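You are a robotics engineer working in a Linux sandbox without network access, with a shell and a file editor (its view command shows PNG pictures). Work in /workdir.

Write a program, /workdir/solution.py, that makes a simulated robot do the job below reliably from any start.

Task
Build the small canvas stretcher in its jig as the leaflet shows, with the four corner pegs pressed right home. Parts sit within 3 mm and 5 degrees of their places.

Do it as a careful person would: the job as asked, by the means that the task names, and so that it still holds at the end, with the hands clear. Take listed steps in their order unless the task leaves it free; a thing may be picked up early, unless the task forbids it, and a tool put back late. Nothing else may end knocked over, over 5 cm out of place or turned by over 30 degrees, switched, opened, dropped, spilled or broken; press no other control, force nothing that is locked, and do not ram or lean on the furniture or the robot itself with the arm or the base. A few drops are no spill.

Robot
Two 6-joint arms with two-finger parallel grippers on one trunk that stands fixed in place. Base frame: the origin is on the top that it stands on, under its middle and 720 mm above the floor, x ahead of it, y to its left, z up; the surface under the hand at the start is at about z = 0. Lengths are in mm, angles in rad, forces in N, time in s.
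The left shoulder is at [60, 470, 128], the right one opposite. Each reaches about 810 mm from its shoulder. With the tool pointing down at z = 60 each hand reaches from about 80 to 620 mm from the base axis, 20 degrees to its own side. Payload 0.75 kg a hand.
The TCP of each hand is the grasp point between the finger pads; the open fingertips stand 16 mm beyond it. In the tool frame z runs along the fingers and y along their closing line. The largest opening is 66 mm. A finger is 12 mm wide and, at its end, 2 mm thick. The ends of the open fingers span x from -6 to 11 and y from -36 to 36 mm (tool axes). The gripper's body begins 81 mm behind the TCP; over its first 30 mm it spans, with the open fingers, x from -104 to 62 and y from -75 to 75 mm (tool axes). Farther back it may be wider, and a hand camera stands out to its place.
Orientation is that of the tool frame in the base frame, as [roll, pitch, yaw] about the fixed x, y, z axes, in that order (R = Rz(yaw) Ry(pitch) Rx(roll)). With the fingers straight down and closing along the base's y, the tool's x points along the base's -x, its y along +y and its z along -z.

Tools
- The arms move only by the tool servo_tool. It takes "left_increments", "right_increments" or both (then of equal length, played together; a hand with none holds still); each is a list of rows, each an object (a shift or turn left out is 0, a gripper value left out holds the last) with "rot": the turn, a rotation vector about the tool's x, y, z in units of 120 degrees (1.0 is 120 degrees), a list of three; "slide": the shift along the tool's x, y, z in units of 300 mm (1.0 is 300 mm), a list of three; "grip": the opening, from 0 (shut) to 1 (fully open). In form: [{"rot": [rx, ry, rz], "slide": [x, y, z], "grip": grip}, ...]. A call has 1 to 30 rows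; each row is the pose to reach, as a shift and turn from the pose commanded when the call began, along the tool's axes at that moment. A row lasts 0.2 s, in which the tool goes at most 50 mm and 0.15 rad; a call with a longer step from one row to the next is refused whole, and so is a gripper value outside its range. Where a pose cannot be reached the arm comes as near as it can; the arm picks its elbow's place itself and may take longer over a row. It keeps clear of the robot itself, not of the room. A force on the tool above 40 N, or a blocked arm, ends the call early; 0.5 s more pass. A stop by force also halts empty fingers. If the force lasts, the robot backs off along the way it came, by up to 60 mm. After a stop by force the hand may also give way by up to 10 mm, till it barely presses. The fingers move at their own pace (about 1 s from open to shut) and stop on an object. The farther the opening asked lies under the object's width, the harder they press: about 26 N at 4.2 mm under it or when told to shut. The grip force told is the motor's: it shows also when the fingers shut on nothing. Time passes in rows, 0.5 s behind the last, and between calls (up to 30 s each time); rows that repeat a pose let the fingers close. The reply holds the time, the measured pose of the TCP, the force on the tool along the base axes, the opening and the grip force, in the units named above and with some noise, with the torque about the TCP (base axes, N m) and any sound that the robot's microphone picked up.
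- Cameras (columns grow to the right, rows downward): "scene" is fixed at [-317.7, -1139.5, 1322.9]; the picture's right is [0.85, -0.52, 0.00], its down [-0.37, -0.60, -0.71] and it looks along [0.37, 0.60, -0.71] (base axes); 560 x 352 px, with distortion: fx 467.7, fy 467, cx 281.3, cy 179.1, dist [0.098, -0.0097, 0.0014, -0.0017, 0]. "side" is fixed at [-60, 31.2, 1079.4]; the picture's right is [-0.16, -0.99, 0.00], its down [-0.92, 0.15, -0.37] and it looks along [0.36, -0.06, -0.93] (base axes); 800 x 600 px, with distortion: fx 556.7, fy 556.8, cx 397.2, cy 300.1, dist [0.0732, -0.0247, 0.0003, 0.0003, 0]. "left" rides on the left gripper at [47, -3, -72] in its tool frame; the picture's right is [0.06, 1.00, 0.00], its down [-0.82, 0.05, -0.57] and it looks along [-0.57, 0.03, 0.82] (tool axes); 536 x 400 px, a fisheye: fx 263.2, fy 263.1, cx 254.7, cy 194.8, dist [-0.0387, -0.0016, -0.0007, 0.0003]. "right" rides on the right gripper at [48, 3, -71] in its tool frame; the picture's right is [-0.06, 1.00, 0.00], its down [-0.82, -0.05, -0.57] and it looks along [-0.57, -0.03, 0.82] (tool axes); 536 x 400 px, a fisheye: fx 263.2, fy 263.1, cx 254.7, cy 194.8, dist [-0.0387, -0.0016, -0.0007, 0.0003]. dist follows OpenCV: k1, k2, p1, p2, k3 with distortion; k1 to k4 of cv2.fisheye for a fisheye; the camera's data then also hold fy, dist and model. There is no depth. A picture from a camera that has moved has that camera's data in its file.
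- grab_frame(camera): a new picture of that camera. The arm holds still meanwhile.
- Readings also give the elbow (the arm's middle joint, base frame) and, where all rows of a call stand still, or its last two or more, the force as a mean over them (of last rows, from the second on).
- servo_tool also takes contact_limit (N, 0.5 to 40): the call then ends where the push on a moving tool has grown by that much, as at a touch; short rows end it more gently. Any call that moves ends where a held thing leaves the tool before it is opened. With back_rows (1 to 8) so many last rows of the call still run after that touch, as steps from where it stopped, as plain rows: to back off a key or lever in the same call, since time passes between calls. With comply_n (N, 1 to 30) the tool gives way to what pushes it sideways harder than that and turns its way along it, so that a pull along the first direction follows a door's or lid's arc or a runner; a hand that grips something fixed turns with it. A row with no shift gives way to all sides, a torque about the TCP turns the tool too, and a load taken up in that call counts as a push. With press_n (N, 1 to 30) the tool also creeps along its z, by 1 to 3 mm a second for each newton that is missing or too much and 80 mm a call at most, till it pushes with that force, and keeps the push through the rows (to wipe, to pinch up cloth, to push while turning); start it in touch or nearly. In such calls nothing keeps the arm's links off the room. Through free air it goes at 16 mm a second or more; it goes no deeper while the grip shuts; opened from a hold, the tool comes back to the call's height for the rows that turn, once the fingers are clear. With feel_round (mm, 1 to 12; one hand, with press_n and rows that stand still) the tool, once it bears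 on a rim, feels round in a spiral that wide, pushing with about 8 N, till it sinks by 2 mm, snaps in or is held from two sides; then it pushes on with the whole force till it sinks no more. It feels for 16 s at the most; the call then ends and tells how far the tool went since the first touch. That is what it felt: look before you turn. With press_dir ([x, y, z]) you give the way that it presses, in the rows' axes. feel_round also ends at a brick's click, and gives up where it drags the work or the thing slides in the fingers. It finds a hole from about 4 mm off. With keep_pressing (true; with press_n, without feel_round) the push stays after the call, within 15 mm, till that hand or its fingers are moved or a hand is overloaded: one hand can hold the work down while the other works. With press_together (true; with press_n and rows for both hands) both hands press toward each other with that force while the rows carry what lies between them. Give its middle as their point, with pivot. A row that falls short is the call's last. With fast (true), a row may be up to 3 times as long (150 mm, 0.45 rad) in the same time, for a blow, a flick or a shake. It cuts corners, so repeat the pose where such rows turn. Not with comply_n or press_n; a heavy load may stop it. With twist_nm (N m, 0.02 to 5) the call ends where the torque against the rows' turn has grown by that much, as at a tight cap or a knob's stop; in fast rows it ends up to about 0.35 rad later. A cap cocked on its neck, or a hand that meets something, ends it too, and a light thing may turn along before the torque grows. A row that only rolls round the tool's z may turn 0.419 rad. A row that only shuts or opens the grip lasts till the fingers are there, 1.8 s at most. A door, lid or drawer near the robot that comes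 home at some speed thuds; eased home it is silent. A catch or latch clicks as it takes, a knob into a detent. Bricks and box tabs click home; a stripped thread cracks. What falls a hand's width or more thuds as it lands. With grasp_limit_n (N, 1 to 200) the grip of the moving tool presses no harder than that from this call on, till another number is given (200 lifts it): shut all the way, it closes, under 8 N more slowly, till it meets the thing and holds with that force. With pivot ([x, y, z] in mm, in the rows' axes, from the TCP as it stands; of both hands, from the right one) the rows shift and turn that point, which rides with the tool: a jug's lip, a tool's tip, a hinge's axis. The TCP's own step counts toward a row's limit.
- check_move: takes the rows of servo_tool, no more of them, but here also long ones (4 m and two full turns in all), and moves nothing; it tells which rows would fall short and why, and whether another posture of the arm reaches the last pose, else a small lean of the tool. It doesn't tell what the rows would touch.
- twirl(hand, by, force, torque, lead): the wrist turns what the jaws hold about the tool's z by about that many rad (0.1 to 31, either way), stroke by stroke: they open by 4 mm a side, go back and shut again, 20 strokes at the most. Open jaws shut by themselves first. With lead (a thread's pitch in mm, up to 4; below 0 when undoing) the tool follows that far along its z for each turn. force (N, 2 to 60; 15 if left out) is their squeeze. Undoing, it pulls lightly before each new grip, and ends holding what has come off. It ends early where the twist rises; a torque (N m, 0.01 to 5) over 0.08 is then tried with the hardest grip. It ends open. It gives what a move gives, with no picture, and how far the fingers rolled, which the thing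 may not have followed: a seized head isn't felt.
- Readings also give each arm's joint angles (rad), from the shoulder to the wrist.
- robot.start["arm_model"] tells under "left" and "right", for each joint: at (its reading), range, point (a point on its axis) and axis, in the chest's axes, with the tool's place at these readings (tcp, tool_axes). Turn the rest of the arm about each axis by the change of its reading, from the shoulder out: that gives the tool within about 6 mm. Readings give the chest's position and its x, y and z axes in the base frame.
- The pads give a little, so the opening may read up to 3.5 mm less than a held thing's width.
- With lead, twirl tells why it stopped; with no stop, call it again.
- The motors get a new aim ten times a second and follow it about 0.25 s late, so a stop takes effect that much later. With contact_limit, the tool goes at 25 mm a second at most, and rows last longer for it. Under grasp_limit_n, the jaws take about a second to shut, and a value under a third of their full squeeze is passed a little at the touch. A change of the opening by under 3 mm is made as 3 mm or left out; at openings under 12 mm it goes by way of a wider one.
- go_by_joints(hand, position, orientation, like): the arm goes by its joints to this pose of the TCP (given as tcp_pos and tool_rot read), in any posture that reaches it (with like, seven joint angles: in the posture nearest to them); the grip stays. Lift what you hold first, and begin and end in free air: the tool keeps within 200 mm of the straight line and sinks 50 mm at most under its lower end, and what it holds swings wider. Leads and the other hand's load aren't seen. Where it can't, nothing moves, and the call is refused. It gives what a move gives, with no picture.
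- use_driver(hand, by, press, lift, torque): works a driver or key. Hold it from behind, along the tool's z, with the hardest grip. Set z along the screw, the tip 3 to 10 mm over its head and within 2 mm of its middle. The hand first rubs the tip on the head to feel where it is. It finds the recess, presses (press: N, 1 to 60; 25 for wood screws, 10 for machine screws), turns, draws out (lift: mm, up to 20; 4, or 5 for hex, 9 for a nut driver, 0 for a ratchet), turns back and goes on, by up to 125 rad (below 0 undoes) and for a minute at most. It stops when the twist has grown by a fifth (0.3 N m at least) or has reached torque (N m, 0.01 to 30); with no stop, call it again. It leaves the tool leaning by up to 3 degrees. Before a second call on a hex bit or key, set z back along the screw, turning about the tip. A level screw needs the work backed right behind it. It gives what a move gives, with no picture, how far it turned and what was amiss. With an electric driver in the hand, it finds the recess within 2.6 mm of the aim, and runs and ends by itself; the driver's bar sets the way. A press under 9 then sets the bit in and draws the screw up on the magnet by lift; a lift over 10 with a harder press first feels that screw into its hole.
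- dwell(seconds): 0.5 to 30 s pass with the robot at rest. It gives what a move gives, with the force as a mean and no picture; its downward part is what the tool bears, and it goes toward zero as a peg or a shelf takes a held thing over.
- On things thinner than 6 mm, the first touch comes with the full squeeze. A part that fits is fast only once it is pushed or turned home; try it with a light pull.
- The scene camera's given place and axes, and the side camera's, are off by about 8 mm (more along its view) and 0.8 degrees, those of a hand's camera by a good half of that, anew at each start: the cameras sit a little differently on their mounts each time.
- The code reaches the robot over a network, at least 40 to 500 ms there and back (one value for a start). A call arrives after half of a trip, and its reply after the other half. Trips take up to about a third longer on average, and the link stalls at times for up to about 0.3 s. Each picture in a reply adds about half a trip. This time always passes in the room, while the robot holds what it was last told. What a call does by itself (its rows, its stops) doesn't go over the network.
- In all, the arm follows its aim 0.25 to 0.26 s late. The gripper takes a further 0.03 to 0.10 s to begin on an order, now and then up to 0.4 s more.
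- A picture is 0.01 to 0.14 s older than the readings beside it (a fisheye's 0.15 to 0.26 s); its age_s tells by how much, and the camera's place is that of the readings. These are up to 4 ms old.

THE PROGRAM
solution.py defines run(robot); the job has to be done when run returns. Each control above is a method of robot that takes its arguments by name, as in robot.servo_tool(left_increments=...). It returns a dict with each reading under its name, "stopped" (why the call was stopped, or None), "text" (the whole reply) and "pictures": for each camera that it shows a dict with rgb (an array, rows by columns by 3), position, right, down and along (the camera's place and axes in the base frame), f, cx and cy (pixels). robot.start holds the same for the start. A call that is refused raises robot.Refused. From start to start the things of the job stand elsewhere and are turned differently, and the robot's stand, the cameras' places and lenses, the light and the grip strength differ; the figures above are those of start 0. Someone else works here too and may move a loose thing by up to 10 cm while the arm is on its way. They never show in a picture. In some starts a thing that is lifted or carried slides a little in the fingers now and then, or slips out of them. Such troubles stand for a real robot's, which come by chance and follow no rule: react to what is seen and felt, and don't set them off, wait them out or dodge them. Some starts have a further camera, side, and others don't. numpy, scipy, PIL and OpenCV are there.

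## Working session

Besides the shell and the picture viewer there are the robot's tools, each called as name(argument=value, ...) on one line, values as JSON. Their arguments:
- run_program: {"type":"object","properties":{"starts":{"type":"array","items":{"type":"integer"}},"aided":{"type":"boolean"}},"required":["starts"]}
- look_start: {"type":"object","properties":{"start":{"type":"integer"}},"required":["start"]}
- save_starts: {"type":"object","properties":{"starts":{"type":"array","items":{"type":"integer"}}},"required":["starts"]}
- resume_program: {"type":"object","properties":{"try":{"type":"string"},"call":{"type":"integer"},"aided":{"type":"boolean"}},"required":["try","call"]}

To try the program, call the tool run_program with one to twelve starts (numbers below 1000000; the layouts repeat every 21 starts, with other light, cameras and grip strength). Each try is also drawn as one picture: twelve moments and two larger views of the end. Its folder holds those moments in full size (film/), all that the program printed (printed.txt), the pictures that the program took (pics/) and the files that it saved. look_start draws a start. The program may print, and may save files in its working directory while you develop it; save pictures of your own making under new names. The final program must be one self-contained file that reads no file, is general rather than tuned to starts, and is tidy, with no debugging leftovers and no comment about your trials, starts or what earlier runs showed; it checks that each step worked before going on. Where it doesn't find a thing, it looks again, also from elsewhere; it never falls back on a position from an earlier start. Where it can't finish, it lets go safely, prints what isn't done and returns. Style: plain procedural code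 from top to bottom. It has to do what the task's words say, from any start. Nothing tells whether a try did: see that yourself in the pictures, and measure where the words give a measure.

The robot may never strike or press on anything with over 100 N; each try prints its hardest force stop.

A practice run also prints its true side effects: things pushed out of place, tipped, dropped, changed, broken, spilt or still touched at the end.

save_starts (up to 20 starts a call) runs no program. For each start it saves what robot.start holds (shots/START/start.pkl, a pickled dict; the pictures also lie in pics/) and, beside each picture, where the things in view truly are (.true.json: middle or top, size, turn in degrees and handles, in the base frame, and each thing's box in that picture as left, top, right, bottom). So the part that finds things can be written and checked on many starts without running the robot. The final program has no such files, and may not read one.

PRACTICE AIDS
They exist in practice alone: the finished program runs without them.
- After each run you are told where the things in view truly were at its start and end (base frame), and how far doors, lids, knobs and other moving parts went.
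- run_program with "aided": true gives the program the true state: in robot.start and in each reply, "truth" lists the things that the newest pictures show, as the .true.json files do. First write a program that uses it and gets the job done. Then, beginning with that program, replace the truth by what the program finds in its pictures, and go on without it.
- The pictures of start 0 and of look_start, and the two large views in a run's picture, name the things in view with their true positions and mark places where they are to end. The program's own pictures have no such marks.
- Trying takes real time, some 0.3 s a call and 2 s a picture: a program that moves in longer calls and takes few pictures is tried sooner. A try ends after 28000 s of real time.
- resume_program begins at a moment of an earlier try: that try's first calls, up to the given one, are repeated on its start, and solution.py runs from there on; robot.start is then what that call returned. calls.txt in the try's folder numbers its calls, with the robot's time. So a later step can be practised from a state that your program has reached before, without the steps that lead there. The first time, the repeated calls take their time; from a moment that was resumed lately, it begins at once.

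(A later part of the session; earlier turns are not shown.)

run_program(starts=[129,130,131,132,133,134,135,136,137,138,139,140])

```text
start 129: the program ran to its end; ended at 1612 s after 818 calls; force stops 0; side effects: none; picture: runs/044_start129/film.png
truly, at the start (base frame, mm): long stretcher bar middle [323.0, 213.0, 17.0], turned -4.0 degrees; short stretcher bar middle [240.0, 360.0, 17.0], turned 0.0 degrees; long stretcher bar middle [367.0, 284.0, 17.0], turned 1.0 degrees; short stretcher bar middle [137.0, -48.0, 17.0], turned -79.0 degrees; cross bar middle [252.0, 426.0, 9.0], turned 9.0 degrees; small mitred brace middle [432.0, -467.0, 6.0], turned -159.0 degrees; small mitred brace middle [132.0, -257.0, 6.0], turned 117.0 degrees; small mitred brace middle [290.0, -283.0, 6.0], turned -96.0 degrees; small mitred brace middle [362.0, -311.0, 6.0], turned 91.0 degrees; corner peg middle [459.0, -213.0, 5.0], turned -165.0 degrees; corner peg middle [502.0, -296.0, 5.0], turned 16.0 degrees; corner peg middle [524.0, -351.0, 5.0], turned 76.0 degrees; corner peg middle [418.0, -393.0, 24.0], turned -6.0 degrees; green paint pot middle [323.0, 541.0, 28.0], turned -90.0 degrees; oil bottle middle [403.0, 613.0, 37.0], turned -90.0 degrees; red paint pot middle [323.0, 613.0, 28.0], turned -90.0 degrees
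truly, at the end (base frame, mm): long stretcher bar middle [433.0, 0.0, 29.0], turned -90.0 degrees; short stretcher bar middle [328.0, -135.0, 29.0], turned 0.0 degrees; long stretcher bar middle [223.0, 0.0, 29.0], turned -90.0 degrees; short stretcher bar middle [328.0, 135.0, 29.0], turned 180.0 degrees; cross bar middle [328.0, 0.0, 21.0], turned 180.0 degrees; small mitred brace middle [403.0, -105.0, 36.0], turned -135.0 degrees; small mitred brace middle [253.0, -105.0, 36.0], turned 135.0 degrees; small mitred brace middle [253.0, 105.0, 36.0], turned 45.0 degrees; small mitred brace middle [403.0, 104.0, 36.0], turned -45.0 degrees; corner peg middle [223.0, -135.0, 30.0], turned 114.0 degrees; corner peg middle [433.0, 135.0, 30.0], turned -101.0 degrees; corner peg middle [223.0, 135.0, 30.0], turned -51.0 degrees; corner peg middle [433.0, -135.0, 30.0], turned 6.0 degrees; green paint pot middle [323.0, 541.0, 28.0], turned -90.0 degrees; orange paint pot middle [243.0, 541.0, 28.0], turned -90.0 degrees; red paint pot middle [323.0, 613.0, 28.0], turned -90.0 degrees
Setback: stopped in row 7 (right hand): the held thing left the tool; the commanded pose is now the measured one
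The stretcher is built.

start 130: the program ran to its end; ended at 1581 s after 799 calls; force stops 0; side effects: none; picture: runs/044_start130/film.png
truly, at the start (base frame, mm): long stretcher bar middle [371.0, 215.0, 17.0], turned 1.0 degrees; short stretcher bar middle [383.0, 348.0, 17.0], turned 5.0 degrees; long stretcher bar middle [352.0, 281.0, 17.0], turned -2.0 degrees; short stretcher bar middle [328.0, -212.0, 17.0], turned 0.0 degrees; cross bar middle [367.0, 443.0, 9.0], turned 169.0 degrees; small mitred brace middle [123.0, -247.0, 6.0], turned -132.0 degrees; small mitred brace middle [211.0, -351.0, 6.0], turned 91.0 degrees; small mitred brace middle [287.0, -337.0, 6.0], turned -68.0 degrees; small mitred brace middle [368.0, -334.0, 6.0], turned 90.0 degrees; corner peg middle [397.0, -180.0, 5.0], turned -116.0 degrees; corner peg middle [427.0, -314.0, 24.0], turned -6.0 degrees; corner peg middle [423.0, -354.0, 24.0], turned -6.0 degrees; corner peg middle [354.0, -456.0, 5.0], turned -139.0 degrees; peg block middle [425.0, -334.0, 9.0], turned -96.0 degrees; leaflet middle [600.0, -32.0, 133.0], turned -90.0 degrees
truly, at the end (base frame, mm): long stretcher bar middle [433.0, 0.0, 29.0], turned 90.0 degrees; short stretcher bar middle [328.0, 135.0, 29.0], turned -180.0 degrees; long stretcher bar middle [223.0, 0.0, 29.0], turned -90.0 degrees; short stretcher bar middle [328.0, -134.0, 29.0], turned -180.0 degrees; cross bar middle [328.0, 0.0, 21.0], turned 0.0 degrees; small mitred brace middle [403.0, -105.0, 36.0], turned -135.0 degrees; small mitred brace middle [402.0, 106.0, 36.0], turned -45.0 degrees; small mitred brace middle [253.0, 106.0, 36.0], turned 45.0 degrees; small mitred brace middle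 [253.0, -104.0, 36.0], turned 135.0 degrees; corner peg middle [223.0, 135.0, 30.0], turned 152.0 degrees; corner peg middle [433.0, -135.0, 30.0], turned 7.0 degrees; corner peg middle [223.0, -135.0, 30.0], turned 28.0 degrees; corner peg middle [433.0, 135.0, 30.0], turned -115.0 degrees; green paint pot middle [323.0, 541.0, 28.0], turned -90.0 degrees; orange paint pot middle [243.0, 541.0, 28.0], turned -90.0 degrees; red paint pot middle [323.0, 613.0, 28.0], turned -90.0 degrees
Setback: a long bar is not where it was
Setback: stopped in row 9 (left hand): the held thing left the tool; the commanded pose is now the measured one
Setback: the corner peg has shifted too far in the fingers
The stretcher is built.

start 131: the program ran to its end; ended at 1289 s after 720 calls; force stops 0; side effects: none; picture: runs/044_start131/film.png
truly, at the start (base frame, mm): long stretcher bar middle [312.0, 212.0, 17.0], turned 0.0 degrees; short stretcher bar middle [363.0, 333.0, 17.0], turned -6.0 degrees; long stretcher bar middle [288.0, 271.0, 17.0], turned 1.0 degrees; short stretcher bar middle [327.0, -222.0, 17.0], turned 0.0 degrees; cross bar middle [248.0, 404.0, 9.0], turned -177.0 degrees; small mitred brace middle [120.0, -336.0, 6.0], turned -177.0 degrees; small mitred brace middle [236.0, -431.0, 6.0], turned -97.0 degrees; small mitred brace middle [339.0, -337.0, 6.0], turned -102.0 degrees; small mitred brace middle [90.0, -230.0, 6.0], turned -110.0 degrees; corner peg middle [502.0, -307.0, 5.0], turned 127.0 degrees; corner peg middle [559.0, -267.0, 5.0], turned -164.0 degrees; corner peg middle [410.0, -397.0, 24.0], turned 4.0 degrees; corner peg middle [506.0, -473.0, 5.0], turned 66.0 degrees; green paint pot middle [323.0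, 541.0, 28.0], turned -90.0 degrees; oil bottle middle [403.0, 613.0, 37.0], turned -90.0 degrees; red paint pot middle [323.0, 613.0, 28.0], turned -90.0 degrees
truly, at the end (base frame, mm): long stretcher bar middle [433.0, 0.0, 29.0], turned 90.0 degrees; short stretcher bar middle [328.0, 135.0, 29.0], turned 180.0 degrees; long stretcher bar middle [223.0, 0.0, 29.0], turned -90.0 degrees; short stretcher bar middle [328.0, -135.0, 29.0], turned 180.0 degrees; cross bar middle [328.0, 0.0, 21.0], turned 0.0 degrees; small mitred brace middle [403.0, 104.0, 36.0], turned -45.0 degrees; small mitred brace middle [253.0, 106.0, 36.0], turned 45.0 degrees; small mitred brace middle [253.0, -104.0, 36.0], turned 135.0 degrees; small mitred brace middle [403.0, -105.0, 36.0], turned -135.0 degrees; corner peg middle [223.0, 135.0, 30.0], turned -5.0 degrees; corner peg middle [223.0, -135.0, 30.0], turned 98.0 degrees; corner peg middle [433.0, -135.0, 30.0], turned 30.0 degrees; corner peg middle [433.0, 135.0, 30.0], turned -30.0 degrees; green paint pot middle [323.0, 541.0, 28.0], turned -90.0 degrees; orange paint pot middle [243.0, 541.0, 28.0], turned -90.0 degrees; red paint pot middle [323.0, 613.0, 28.0], turned -90.0 degrees
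The stretcher is built.

start 132: the program ran to its end; ended at 1406 s after 716 calls; force stops 0; side effects: none; picture: runs/044_start132/film.png
truly, at the start (base frame, mm): long stretcher bar middle [334.0, 209.0, 17.0], turned -1.0 degrees; short stretcher bar middle [390.0, 347.0, 17.0], turned -1.0 degrees; long stretcher bar middle [242.0, 261.0, 17.0], turned 2.0 degrees; short stretcher bar middle [330.0, -223.0, 17.0], turned 0.0 degrees; cross bar middle [412.0, 434.0, 9.0], turned -161.0 degrees; small mitred brace middle [103.0, -266.0, 6.0], turned -29.0 degrees; small mitred brace middle [284.0, -339.0, 6.0], turned 113.0 degrees; small mitred brace middle [503.0, -465.0, 6.0], turned 162.0 degrees; small mitred brace middle [371.0, -349.0, 6.0], turned 88.0 degrees; corner peg middle [520.0, -309.0, 5.0], turned -167.0 degrees; corner peg middle [425.0, -314.0, 24.0], turned 5.0 degrees; corner peg middle [429.0, -354.0, 24.0], turned 5.0 degrees; corner peg middle [583.0, -271.0, 5.0], turned -157.0 degrees; peg block middle [427.0, -334.0, 9.0], turned -85.0 degrees; leaflet middle [596.0, 0.0, 133.0], turned -90.0 degrees
truly, at the end (base frame, mm): long stretcher bar middle [223.0, 0.0, 29.0], turned -90.0 degrees; short stretcher bar middle [328.0, 135.0, 29.0], turned 180.0 degrees; long stretcher bar middle [433.0, 0.0, 29.0], turned 90.0 degrees; short stretcher bar middle [328.0, -135.0, 29.0], turned 180.0 degrees; cross bar middle [328.0, 0.0, 21.0], turned 0.0 degrees; small mitred brace middle [254.0, 105.0, 36.0], turned 45.0 degrees; small mitred brace middle [404.0, 104.0, 36.0], turned -45.0 degrees; small mitred brace middle [403.0, -105.0, 36.0], turned -135.0 degrees; small mitred brace middle [254.0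, -105.0, 36.0], turned 135.0 degrees; corner peg middle [433.0, 135.0, 30.0], turned -114.0 degrees; corner peg middle [433.0, -135.0, 30.0], turned 32.0 degrees; corner peg middle [223.0, -135.0, 30.0], turned 50.0 degrees; corner peg middle [223.0, 135.0, 30.0], turned -115.0 degrees; green paint pot middle [323.0, 541.0, 28.0], turned -90.0 degrees; orange paint pot middle [243.0, 541.0, 28.0], turned -90.0 degrees; red paint pot middle [323.0, 613.0, 28.0], turned -90.0 degrees
The stretcher is built.

start 133: the program ran to its end; ended at 1489 s after 778 calls; force stops 0; side effects: none; picture: runs/044_start133/film.png
truly, at the start (base frame, mm): long stretcher bar middle [285.0, 218.0, 17.0], turned 1.0 degrees; short stretcher bar middle [303.0, 473.0, 17.0], turned 3.0 degrees; long stretcher bar middle [305.0, 278.0, 17.0], turned 2.0 degrees; short stretcher bar middle [348.0, -208.0, 17.0], turned 4.0 degrees; cross bar middle [432.0, 357.0, 9.0], turned -168.0 degrees; small mitred brace middle [66.0, -160.0, 6.0], turned -115.0 degrees; small mitred brace middle [253.0, -376.0, 6.0], turned 97.0 degrees; small mitred brace middle [315.0, -363.0, 6.0], turned -90.0 degrees; small mitred brace middle [364.0, -334.0, 6.0], turned 94.0 degrees; corner peg middle [471.0, -280.0, 5.0], turned -11.0 degrees; corner peg middle [587.0, -271.0, 5.0], turned 86.0 degrees; corner peg middle [404.0, -342.0, 5.0], turned 170.0 degrees; corner peg middle [531.0, -420.0, 5.0], turned 141.0 degrees; peg block middle [433.0, -335.0, 9.0], turned -90.0 degrees; leaflet middle [597.0, -26.0, 133.0], turned -91.0 degrees
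truly, at the end (base frame, mm): long stretcher bar middle [433.0, 0.0, 29.0], turned -90.0 degrees; short stretcher bar middle [328.0, 135.0, 29.0], turned 180.0 degrees; long stretcher bar middle [223.0, 0.0, 29.0], turned -90.0 degrees; short stretcher bar middle [328.0, -135.0, 29.0], turned 180.0 degrees; cross bar middle [328.0, 0.0, 21.0], turned 0.0 degrees; small mitred brace middle [403.0, -105.0, 36.0], turned -135.0 degrees; small mitred brace middle [403.0, 104.0, 36.0], turned -45.0 degrees; small mitred brace middle [253.0, 105.0, 36.0], turned 45.0 degrees; small mitred brace middle [253.0, -104.0, 36.0], turned 135.0 degrees; corner peg middle [433.0, -135.0, 30.0], turned 163.0 degrees; corner peg middle [223.0, 135.0, 30.0], turned -120.0 degrees; corner peg middle [223.0, -135.0, 30.0], turned -48.0 degrees; corner peg middle [433.0, 135.0, 30.0], turned -116.0 degrees; green paint pot middle [323.0, 541.0, 28.0], turned -90.0 degrees; orange paint pot middle [243.0, 541.0, 28.0], turned -90.0 degrees; red paint pot middle [323.0, 613.0, 28.0], turned -90.0 degrees
The stretcher is built.

start 134: the program ran to its end; ended at 1851 s after 910 calls; force stops 0; side effects: none; picture: runs/044_start134/film.png
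truly, at the start (base frame, mm): long stretcher bar middle [114.0, -59.0, 17.0], turned 105.0 degrees; short stretcher bar middle [497.0, 353.0, 17.0], turned -175.0 degrees; long stretcher bar middle [315.0, 264.0, 17.0], turned -4.0 degrees; short stretcher bar middle [350.0, -215.0, 17.0], turned 0.0 degrees; cross bar middle [262.0, 440.0, 9.0], turned 2.0 degrees; small mitred brace middle [449.0, -482.0, 6.0], turned -30.0 degrees; small mitred brace middle [248.0, -330.0, 6.0], turned 82.0 degrees; small mitred brace middle [331.0, -377.0, 6.0], turned -81.0 degrees; small mitred brace middle [57.0, -304.0, 6.0], turned 59.0 degrees; corner peg middle [446.0, -179.0, 5.0], turned -90.0 degrees; corner peg middle [480.0, -282.0, 5.0], turned 3.0 degrees; corner peg middle [573.0, -309.0, 5.0], turned -54.0 degrees; corner peg middle [606.0, -360.0, 5.0], turned -115.0 degrees; green paint pot middle [323.0, 541.0, 28.0], turned -90.0 degrees; oil bottle middle [403.0, 613.0, 37.0], turned -90.0 degrees; peg block middle [433.0, -335.0, 9.0], turned -90.0 degrees
truly, at the end (base frame, mm): long stretcher bar middle [433.0, 0.0, 29.0], turned -90.0 degrees; short stretcher bar middle [328.0, 135.0, 29.0], turned 0.0 degrees; long stretcher bar middle [223.0, 0.0, 29.0], turned -90.0 degrees; short stretcher bar middle [328.0, -135.0, 29.0], turned 180.0 degrees; cross bar middle [328.0, 0.0, 21.0], turned 180.0 degrees; small mitred brace middle [253.0, -104.0, 36.0], turned 135.0 degrees; small mitred brace middle [253.0, 106.0, 36.0], turned 45.0 degrees; small mitred brace middle [403.0, -105.0, 36.0], turned -135.0 degrees; small mitred brace middle [403.0, 104.0, 36.0], turned -45.0 degrees; corner peg middle [223.0, 135.0, 30.0], turned -115.0 degrees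; corner peg middle [223.0, -135.0, 30.0], turned 131.0 degrees; corner peg middle [433.0, 135.0, 30.0], turned -7.0 degrees; corner peg middle [433.0, -135.0, 30.0], turned 72.0 degrees; green paint pot middle [323.0, 541.0, 28.0], turned -90.0 degrees; orange paint pot middle [243.0, 541.0, 28.0], turned -90.0 degrees; red paint pot middle [323.0, 613.0, 28.0], turned -90.0 degrees
Setback: stopped in row 8 (right hand): the held thing left the tool; the commanded pose is now the measured one
The stretcher is built.

start 135: the program ran to its end; ended at 1789 s after 775 calls; force stops 0; side effects: none; picture: runs/044_start135/film.png
truly, at the start (base frame, mm): long stretcher bar middle [270.0, 222.0, 17.0], turned -1.0 degrees; short stretcher bar middle [278.0, 334.0, 17.0], turned 0.0 degrees; long stretcher bar middle [268.0, 280.0, 17.0], turned -3.0 degrees; short stretcher bar middle [310.0, -200.0, 17.0], turned -180.0 degrees; cross bar middle [250.0, 394.0, 9.0], turned 179.0 degrees; small mitred brace middle [45.0, -168.0, 6.0], turned -71.0 degrees; small mitred brace middle [195.0, -343.0, 6.0], turned 80.0 degrees; small mitred brace middle [13.0, -312.0, 6.0], turned -34.0 degrees; small mitred brace middle [467.0, -466.0, 6.0], turned 7.0 degrees; corner peg middle [531.0, -287.0, 5.0], turned -126.0 degrees; corner peg middle [351.0, -251.0, 5.0], turned -100.0 degrees; corner peg middle [296.0, -333.0, 24.0], turned 16.0 degrees; corner peg middle [401.0, -377.0, 5.0], turned -51.0 degrees; peg block middle [290.0, -313.0, 9.0], turned -74.0 degrees; green paint pot middle [273.0, 541.0, 28.0], turned -90.0 degrees; oil bottle middle [353.0, 613.0, 37.0], turned -90.0 degrees
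truly, at the end (base frame, mm): long stretcher bar middle [383.0, 0.0, 29.0], turned 90.0 degrees; short stretcher bar middle [278.0, 135.0, 29.0], turned 180.0 degrees; long stretcher bar middle [173.0, 0.0, 29.0], turned -90.0 degrees; short stretcher bar middle [278.0, -135.0, 29.0], turned 0.0 degrees; cross bar middle [279.0, 0.0, 21.0], turned 0.0 degrees; small mitred brace middle [353.0, -105.0, 36.0], turned -135.0 degrees; small mitred brace middle [354.0, 104.0, 36.0], turned -45.0 degrees; small mitred brace middle [204.0, 105.0, 36.0], turned 45.0 degrees; small mitred brace middle [203.0, -104.0, 36.0], turned 135.0 degrees; corner peg middle [383.0, 135.0, 30.0], turned -71.0 degrees; corner peg middle [173.0, 135.0, 30.0], turned -44.0 degrees; corner peg middle [173.0, -135.0, 30.0], turned 65.0 degrees; corner peg middle [383.0, -135.0, 30.0], turned -37.0 degrees; green paint pot middle [273.0, 541.0, 28.0], turned -90.0 degrees; oil bottle middle [353.0, 613.0, 37.0], turned -90.0 degrees; red paint pot middle [273.0, 613.0, 28.0], turned -90.0 degrees
Setback: stopped in row 6 (left hand): the held thing left the tool; the commanded pose is now the measured one
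The stretcher is built.

start 136: the program ran to its end; ended at 1619 s after 765 calls; force stops 0; side effects: none; picture: runs/044_start136/film.png
truly, at the start (base frame, mm): long stretcher bar middle [337.0, 214.0, 17.0], turned 3.0 degrees; short stretcher bar middle [253.0, 367.0, 17.0], turned 12.0 degrees; long stretcher bar middle [236.0, 269.0, 17.0], turned -1.0 degrees; short stretcher bar middle [337.0, -210.0, 17.0], turned 2.0 degrees; cross bar middle [448.0, 462.0, 9.0], turned -175.0 degrees; small mitred brace middle [33.0, -252.0, 6.0], turned -147.0 degrees; small mitred brace middle [188.0, -340.0, 6.0], turned 97.0 degrees; small mitred brace middle [301.0, -344.0, 6.0], turned -86.0 degrees; small mitred brace middle [359.0, -332.0, 6.0], turned 88.0 degrees; corner peg middle [441.0, -283.0, 24.0], turned -2.0 degrees; corner peg middle [504.0, -330.0, 5.0], turned -20.0 degrees; corner peg middle [304.0, -489.0, 5.0], turned -20.0 degrees; corner peg middle [496.0, -419.0, 5.0], turned 131.0 degrees; peg block middle [440.0, -343.0, 9.0], turned -92.0 degrees; leaflet middle [600.0, 10.0, 133.0], turned -90.0 degrees
truly, at the end (base frame, mm): long stretcher bar middle [433.0, 0.0, 29.0], turned -90.0 degrees; short stretcher bar middle [328.0, 135.0, 29.0], turned 180.0 degrees; long stretcher bar middle [223.0, 0.0, 29.0], turned -90.0 degrees; short stretcher bar middle [328.0, -135.0, 29.0], turned 180.0 degrees; cross bar middle [328.0, 0.0, 21.0], turned 0.0 degrees; small mitred brace middle [403.0, -105.0, 36.0], turned -135.0 degrees; small mitred brace middle [403.0, 105.0, 36.0], turned -45.0 degrees; small mitred brace middle [253.0, 106.0, 36.0], turned 45.0 degrees; small mitred brace middle [253.0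, -104.0, 36.0], turned 135.0 degrees; corner peg middle [223.0, -135.0, 30.0], turned 51.0 degrees; corner peg middle [223.0, 135.0, 30.0], turned -32.0 degrees; corner peg middle [433.0, -135.0, 30.0], turned 145.0 degrees; corner peg middle [433.0, 135.0, 30.0], turned -21.0 degrees; green paint pot middle [323.0, 541.0, 28.0], turned -90.0 degrees; orange paint pot middle [243.0, 541.0, 28.0], turned -90.0 degrees; red paint pot middle [323.0, 613.0, 28.0], turned -90.0 degrees
Setback: a corner peg is not where it was
The stretcher is built.

start 137: the program ran to its end; ended at 1423 s after 764 calls; force stops 0; side effects: none; picture: runs/044_start137/film.png
truly, at the start (base frame, mm): long stretcher bar middle [320.0, 216.0, 17.0], turned -5.0 degrees; short stretcher bar middle [328.0, 334.0, 17.0], turned 0.0 degrees; long stretcher bar middle [316.0, 284.0, 17.0], turned 2.0 degrees; short stretcher bar middle [323.0, -213.0, 17.0], turned 2.0 degrees; cross bar middle [408.0, 412.0, 9.0], turned -166.0 degrees; small mitred brace middle [62.0, -270.0, 6.0], turned 144.0 degrees; small mitred brace middle [231.0, -350.0, 6.0], turned 111.0 degrees; small mitred brace middle [510.0, -342.0, 6.0], turned -118.0 degrees; small mitred brace middle [321.0, -397.0, 6.0], turned 102.0 degrees; corner peg middle [324.0, -268.0, 5.0], turned -73.0 degrees; corner peg middle [403.0, -314.0, 24.0], turned 4.0 degrees; corner peg middle [381.0, -443.0, 5.0], turned -52.0 degrees; corner peg middle [453.0, -453.0, 5.0], turned 73.0 degrees; green paint pot middle [323.0, 541.0, 28.0], turned -90.0 degrees; oil bottle middle [403.0, 613.0, 37.0], turned -90.0 degrees; red paint pot middle [323.0, 613.0, 28.0], turned -90.0 degrees
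truly, at the end (base frame, mm): long stretcher bar middle [223.0, 0.0, 29.0], turned -90.0 degrees; short stretcher bar middle [328.0, 135.0, 29.0], turned 180.0 degrees; long stretcher bar middle [433.0, 0.0, 29.0], turned -90.0 degrees; short stretcher bar middle [328.0, -135.0, 29.0], turned 180.0 degrees; cross bar middle [328.0, 0.0, 21.0], turned 0.0 degrees; small mitred brace middle [403.0, 105.0, 36.0], turned -45.0 degrees; small mitred brace middle [253.0, 106.0, 36.0], turned 45.0 degrees; small mitred brace middle [403.0, -105.0, 36.0], turned -135.0 degrees; small mitred brace middle [253.0, -104.0, 36.0], turned 135.0 degrees; corner peg middle [433.0, 135.0, 30.0], turned -20.0 degrees; corner peg middle [433.0, -135.0, 30.0], turned 31.0 degrees; corner peg middle [223.0, 135.0, 30.0], turned -29.0 degrees; corner peg middle [223.0, -135.0, 30.0], turned 161.0 degrees; green paint pot middle [323.0, 541.0, 28.0], turned -90.0 degrees; orange paint pot middle [243.0, 541.0, 28.0], turned -90.0 degrees; red paint pot middle [323.0, 613.0, 28.0], turned -90.0 degrees
Setback: a long bar is not where it was
The stretcher is built.

start 138: the program ran to its end; ended at 1561 s after 794 calls; force stops 0; side effects: none; picture: runs/044_start138/film.png
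truly, at the start (base frame, mm): long stretcher bar middle [288.0, 173.0, 17.0], turned 0.0 degrees; short stretcher bar middle [322.0, 288.0, 17.0], turned 4.0 degrees; long stretcher bar middle [338.0, 226.0, 17.0], turned 0.0 degrees; short stretcher bar middle [310.0, -266.0, 17.0], turned 0.0 degrees; cross bar middle [232.0, 366.0, 9.0], turned 11.0 degrees; small mitred brace middle [12.0, -331.0, 6.0], turned -23.0 degrees; small mitred brace middle [291.0, -382.0, 6.0], turned 91.0 degrees; small mitred brace middle [305.0, -530.0, 6.0], turned -174.0 degrees; small mitred brace middle [356.0, -408.0, 6.0], turned 100.0 degrees; corner peg middle [483.0, -266.0, 5.0], turned 138.0 degrees; corner peg middle [546.0, -333.0, 5.0], turned -123.0 degrees; corner peg middle [596.0, -366.0, 5.0], turned -127.0 degrees; corner peg middle [534.0, -416.0, 5.0], turned 49.0 degrees; green paint pot middle [323.0, 491.0, 28.0], turned -90.0 degrees; oil bottle middle [403.0, 563.0, 37.0], turned -90.0 degrees; red paint pot middle [323.0, 563.0, 28.0], turned -90.0 degrees
truly, at the end (base frame, mm): long stretcher bar middle [223.0, -50.0, 29.0], turned 90.0 degrees; short stretcher bar middle [328.0, 85.0, 29.0], turned 180.0 degrees; long stretcher bar middle [433.0, -50.0, 29.0], turned 90.0 degrees; short stretcher bar middle [328.0, -185.0, 29.0], turned 180.0 degrees; cross bar middle [328.0, -50.0, 21.0], turned 180.0 degrees; small mitred brace middle [403.0, 54.0, 36.0], turned -45.0 degrees; small mitred brace middle [253.0, -155.0, 36.0], turned 135.0 degrees; small mitred brace middle [253.0, 55.0, 36.0], turned 45.0 degrees; small mitred brace middle [403.0, -156.0, 36.0], turned -135.0 degrees; corner peg middle [223.0, -185.0, 30.0], turned 126.0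 degrees; corner peg middle [433.0, 85.0, 30.0], turned -138.0 degrees; corner peg middle [223.0, 85.0, 30.0], turned -95.0 degrees; corner peg middle [433.0, -185.0, 30.0], turned -6.0 degrees; green paint pot middle [323.0, 491.0, 28.0], turned -90.0 degrees; orange paint pot middle [243.0, 491.0, 28.0], turned -90.0 degrees; red paint pot middle [323.0, 563.0, 28.0], turned -90.0 degrees
Setback: stopped in row 9 (left hand): the held thing left the tool; the commanded pose is now the measured one
The stretcher is built.

start 139: the program ran to its end; ended at 1359 s after 759 calls; force stops 0; side effects: none; picture: runs/044_start139/film.png
truly, at the start (base frame, mm): long stretcher bar middle [96.0, 2.0, 17.0], turned -83.0 degrees; short stretcher bar middle [189.0, 322.0, 17.0], turned 5.0 degrees; long stretcher bar middle [325.0, 218.0, 17.0], turned -1.0 degrees; short stretcher bar middle [333.0, -224.0, 17.0], turned 0.0 degrees; cross bar middle [352.0, 462.0, 9.0], turned 168.0 degrees; small mitred brace middle [119.0, -276.0, 6.0], turned 91.0 degrees; small mitred brace middle [349.0, -471.0, 6.0], turned -29.0 degrees; small mitred brace middle [284.0, -332.0, 6.0], turned -93.0 degrees; small mitred brace middle [373.0, -332.0, 6.0], turned 95.0 degrees; corner peg middle [490.0, -243.0, 5.0], turned -141.0 degrees; corner peg middle [558.0, -271.0, 5.0], turned -81.0 degrees; corner peg middle [530.0, -329.0, 5.0], turned 103.0 degrees; corner peg middle [514.0, -439.0, 5.0], turned 119.0 degrees; green paint pot middle [323.0, 541.0, 28.0], turned -90.0 degrees; oil bottle middle [403.0, 613.0, 37.0], turned -90.0 degrees; red paint pot middle [323.0, 613.0, 28.0], turned -90.0 degrees
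truly, at the end (base frame, mm): long stretcher bar middle [433.0, 0.0, 29.0], turned -90.0 degrees; short stretcher bar middle [328.0, 135.0, 29.0], turned -180.0 degrees; long stretcher bar middle [223.0, 0.0, 29.0], turned -90.0 degrees; short stretcher bar middle [328.0, -135.0, 29.0], turned 180.0 degrees; cross bar middle [328.0, 0.0, 21.0], turned 0.0 degrees; small mitred brace middle [253.0, -104.0, 36.0], turned 135.0 degrees; small mitred brace middle [253.0, 106.0, 36.0], turned 45.0 degrees; small mitred brace middle [403.0, -105.0, 36.0], turned -135.0 degrees; small mitred brace middle [403.0, 106.0, 36.0], turned -45.0 degrees; corner peg middle [433.0, -135.0, 30.0], turned 123.0 degrees; corner peg middle [433.0, 135.0, 30.0], turned -9.0 degrees; corner peg middle [223.0, -135.0, 30.0], turned -162.0 degrees; corner peg middle [223.0, 135.0, 30.0], turned -115.0 degrees; green paint pot middle [323.0, 541.0, 28.0], turned -90.0 degrees; orange paint pot middle [243.0, 541.0, 28.0], turned -90.0 degrees; red paint pot middle [323.0, 613.0, 28.0], turned -90.0 degrees
Setback: the corner peg is not seen in the fingers
The stretcher is built.

start 140: the program ran to its end; ended at 1665 s after 798 calls; force stops 0; side effects: none; picture: runs/044_start140/film.png
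truly, at the start (base frame, mm): long stretcher bar middle [148.0, 58.0, 17.0], turned 80.0 degrees; short stretcher bar middle [393.0, 324.0, 17.0], turned -4.0 degrees; long stretcher bar middle [310.0, 252.0, 17.0], turned 2.0 degrees; short stretcher bar middle [336.0, -215.0, 17.0], turned 4.0 degrees; cross bar middle [366.0, 470.0, 9.0], turned -171.0 degrees; small mitred brace middle [109.0, -212.0, 6.0], turned -27.0 degrees; small mitred brace middle [207.0, -379.0, 6.0], turned 158.0 degrees; small mitred brace middle [328.0, -356.0, 6.0], turned -89.0 degrees; small mitred brace middle [371.0, -346.0, 6.0], turned 90.0 degrees; corner peg middle [521.0, -334.0, 5.0], turned 97.0 degrees; corner peg middle [493.0, -388.0, 5.0], turned -87.0 degrees; corner peg middle [424.0, -426.0, 5.0], turned -153.0 degrees; corner peg middle [587.0, -397.0, 5.0], turned 27.0 degrees; green paint pot middle [323.0, 541.0, 28.0], turned -90.0 degrees; oil bottle middle [403.0, 613.0, 37.0], turned -90.0 degrees; red paint pot middle [323.0, 613.0, 28.0], turned -90.0 degrees
truly, at the end (base frame, mm): long stretcher bar middle [433.0, 0.0, 29.0], turned 90.0 degrees; short stretcher bar middle [328.0, 135.0, 29.0], turned 180.0 degrees; long stretcher bar middle [223.0, 0.0, 29.0], turned -90.0 degrees; short stretcher bar middle [328.0, -135.0, 29.0], turned 180.0 degrees; cross bar middle [328.0, 0.0, 21.0], turned 0.0 degrees; small mitred brace middle [253.0, 106.0, 36.0], turned 45.0 degrees; small mitred brace middle [404.0, 104.0, 36.0], turned -45.0 degrees; small mitred brace middle [403.0, -105.0, 36.0], turned -135.0 degrees; small mitred brace middle [253.0, -104.0, 36.0], turned 135.0 degrees; corner peg middle [433.0, -135.0, 30.0], turned -59.0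 degrees; corner peg middle [223.0, -135.0, 30.0], turned 142.0 degrees; corner peg middle [433.0, 135.0, 30.0], turned -71.0 degrees; corner peg middle [223.0, 135.0, 30.0], turned -47.0 degrees; green paint pot middle [323.0, 541.0, 28.0], turned -90.0 degrees; orange paint pot middle [243.0, 541.0, 28.0], turned -90.0 degrees; red paint pot middle [323.0, 613.0, 28.0], turned -90.0 degrees
Setback: stopped in row 6 (right hand): the held thing left the tool; the commanded pose is now the measured one
The stretcher is built.
```

```bash
cd /workdir && cmp solution.py w/final_044.py && echo same; fs=""; for d in runs/044_start1*; do fs="$fs $d/film/$(ls $d/film | sort -V | grep -v json | tail -1)"; done; echo $fs; ls runs/044_start129/film; python3 - <<'E'
import glob,cv2,numpy as np
ims=[cv2.imread(f)[600:1000,0:640] for f in sorted(glob.glob('/workdir/runs/044_start1*/film.png'))]
ims=[cv2.resize(m,None,fx=0.75,fy=0.75,interpolation=cv2.INTER_AREA) for m in ims]
cv2.imwrite('/workdir/w/m.png',np.vstack([np.hstack(ims[i:i+4]) for i in (0,4,8)]))
E
grep -n -i -E "#.*(start [0-9]|trial|earlier run|debug|todo)" solution.py
```

```text
same
runs/044_start129/film/11_1612s.png runs/044_start130/film/11_1581s.png runs/044_start131/film/11_1289s.png runs/044_start132/film/11_1406s.png runs/044_start133/film/11_1489s.png runs/044_start134/film/11_1851s.png runs/044_start135/film/11_1789s.png runs/044_start136/film/11_1619s.png runs/044_start137/film/11_1423s.png runs/044_start138/film/11_1561s.png runs/044_start139/film/11_1359s.png runs/044_start140/film/11_1665s.png
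00_0s.png
01_46s.png
02_111s.png
03_170s.png
04_269s.png
05_369s.png
06_577s.png
07_804s.png
08_994s.png
09_1168s.png
10_1447s.png
11_1612s.png
```

View /workdir/w/m.png

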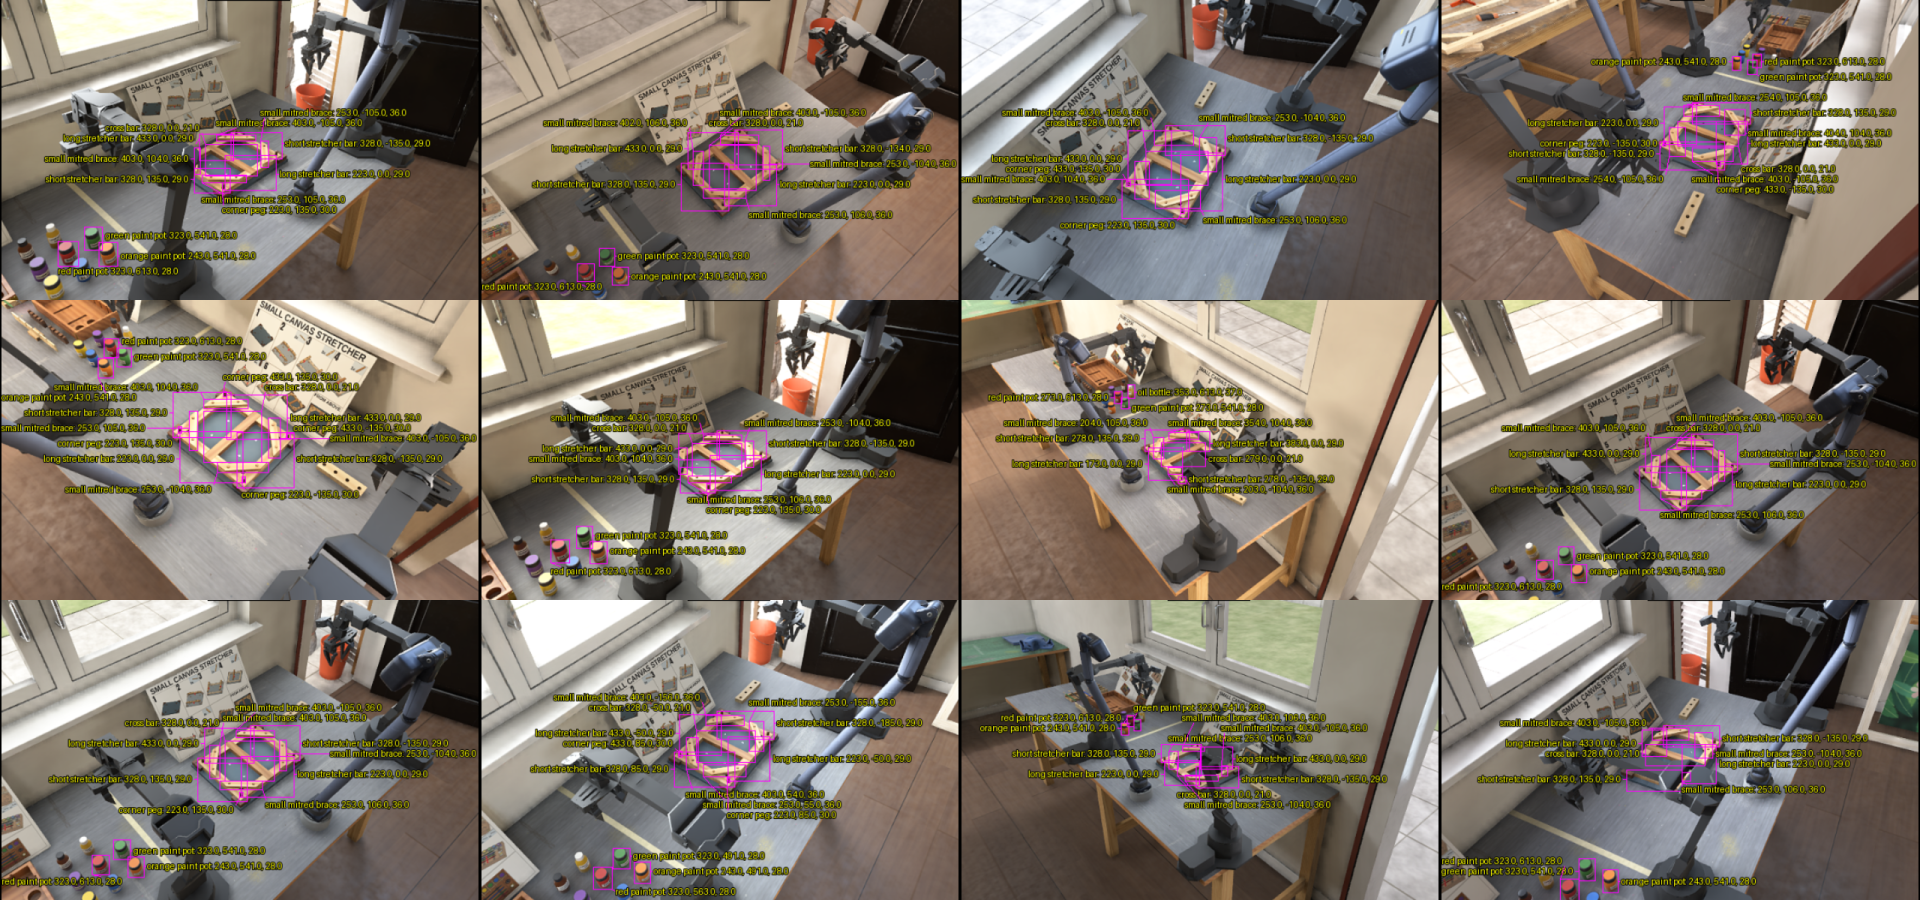

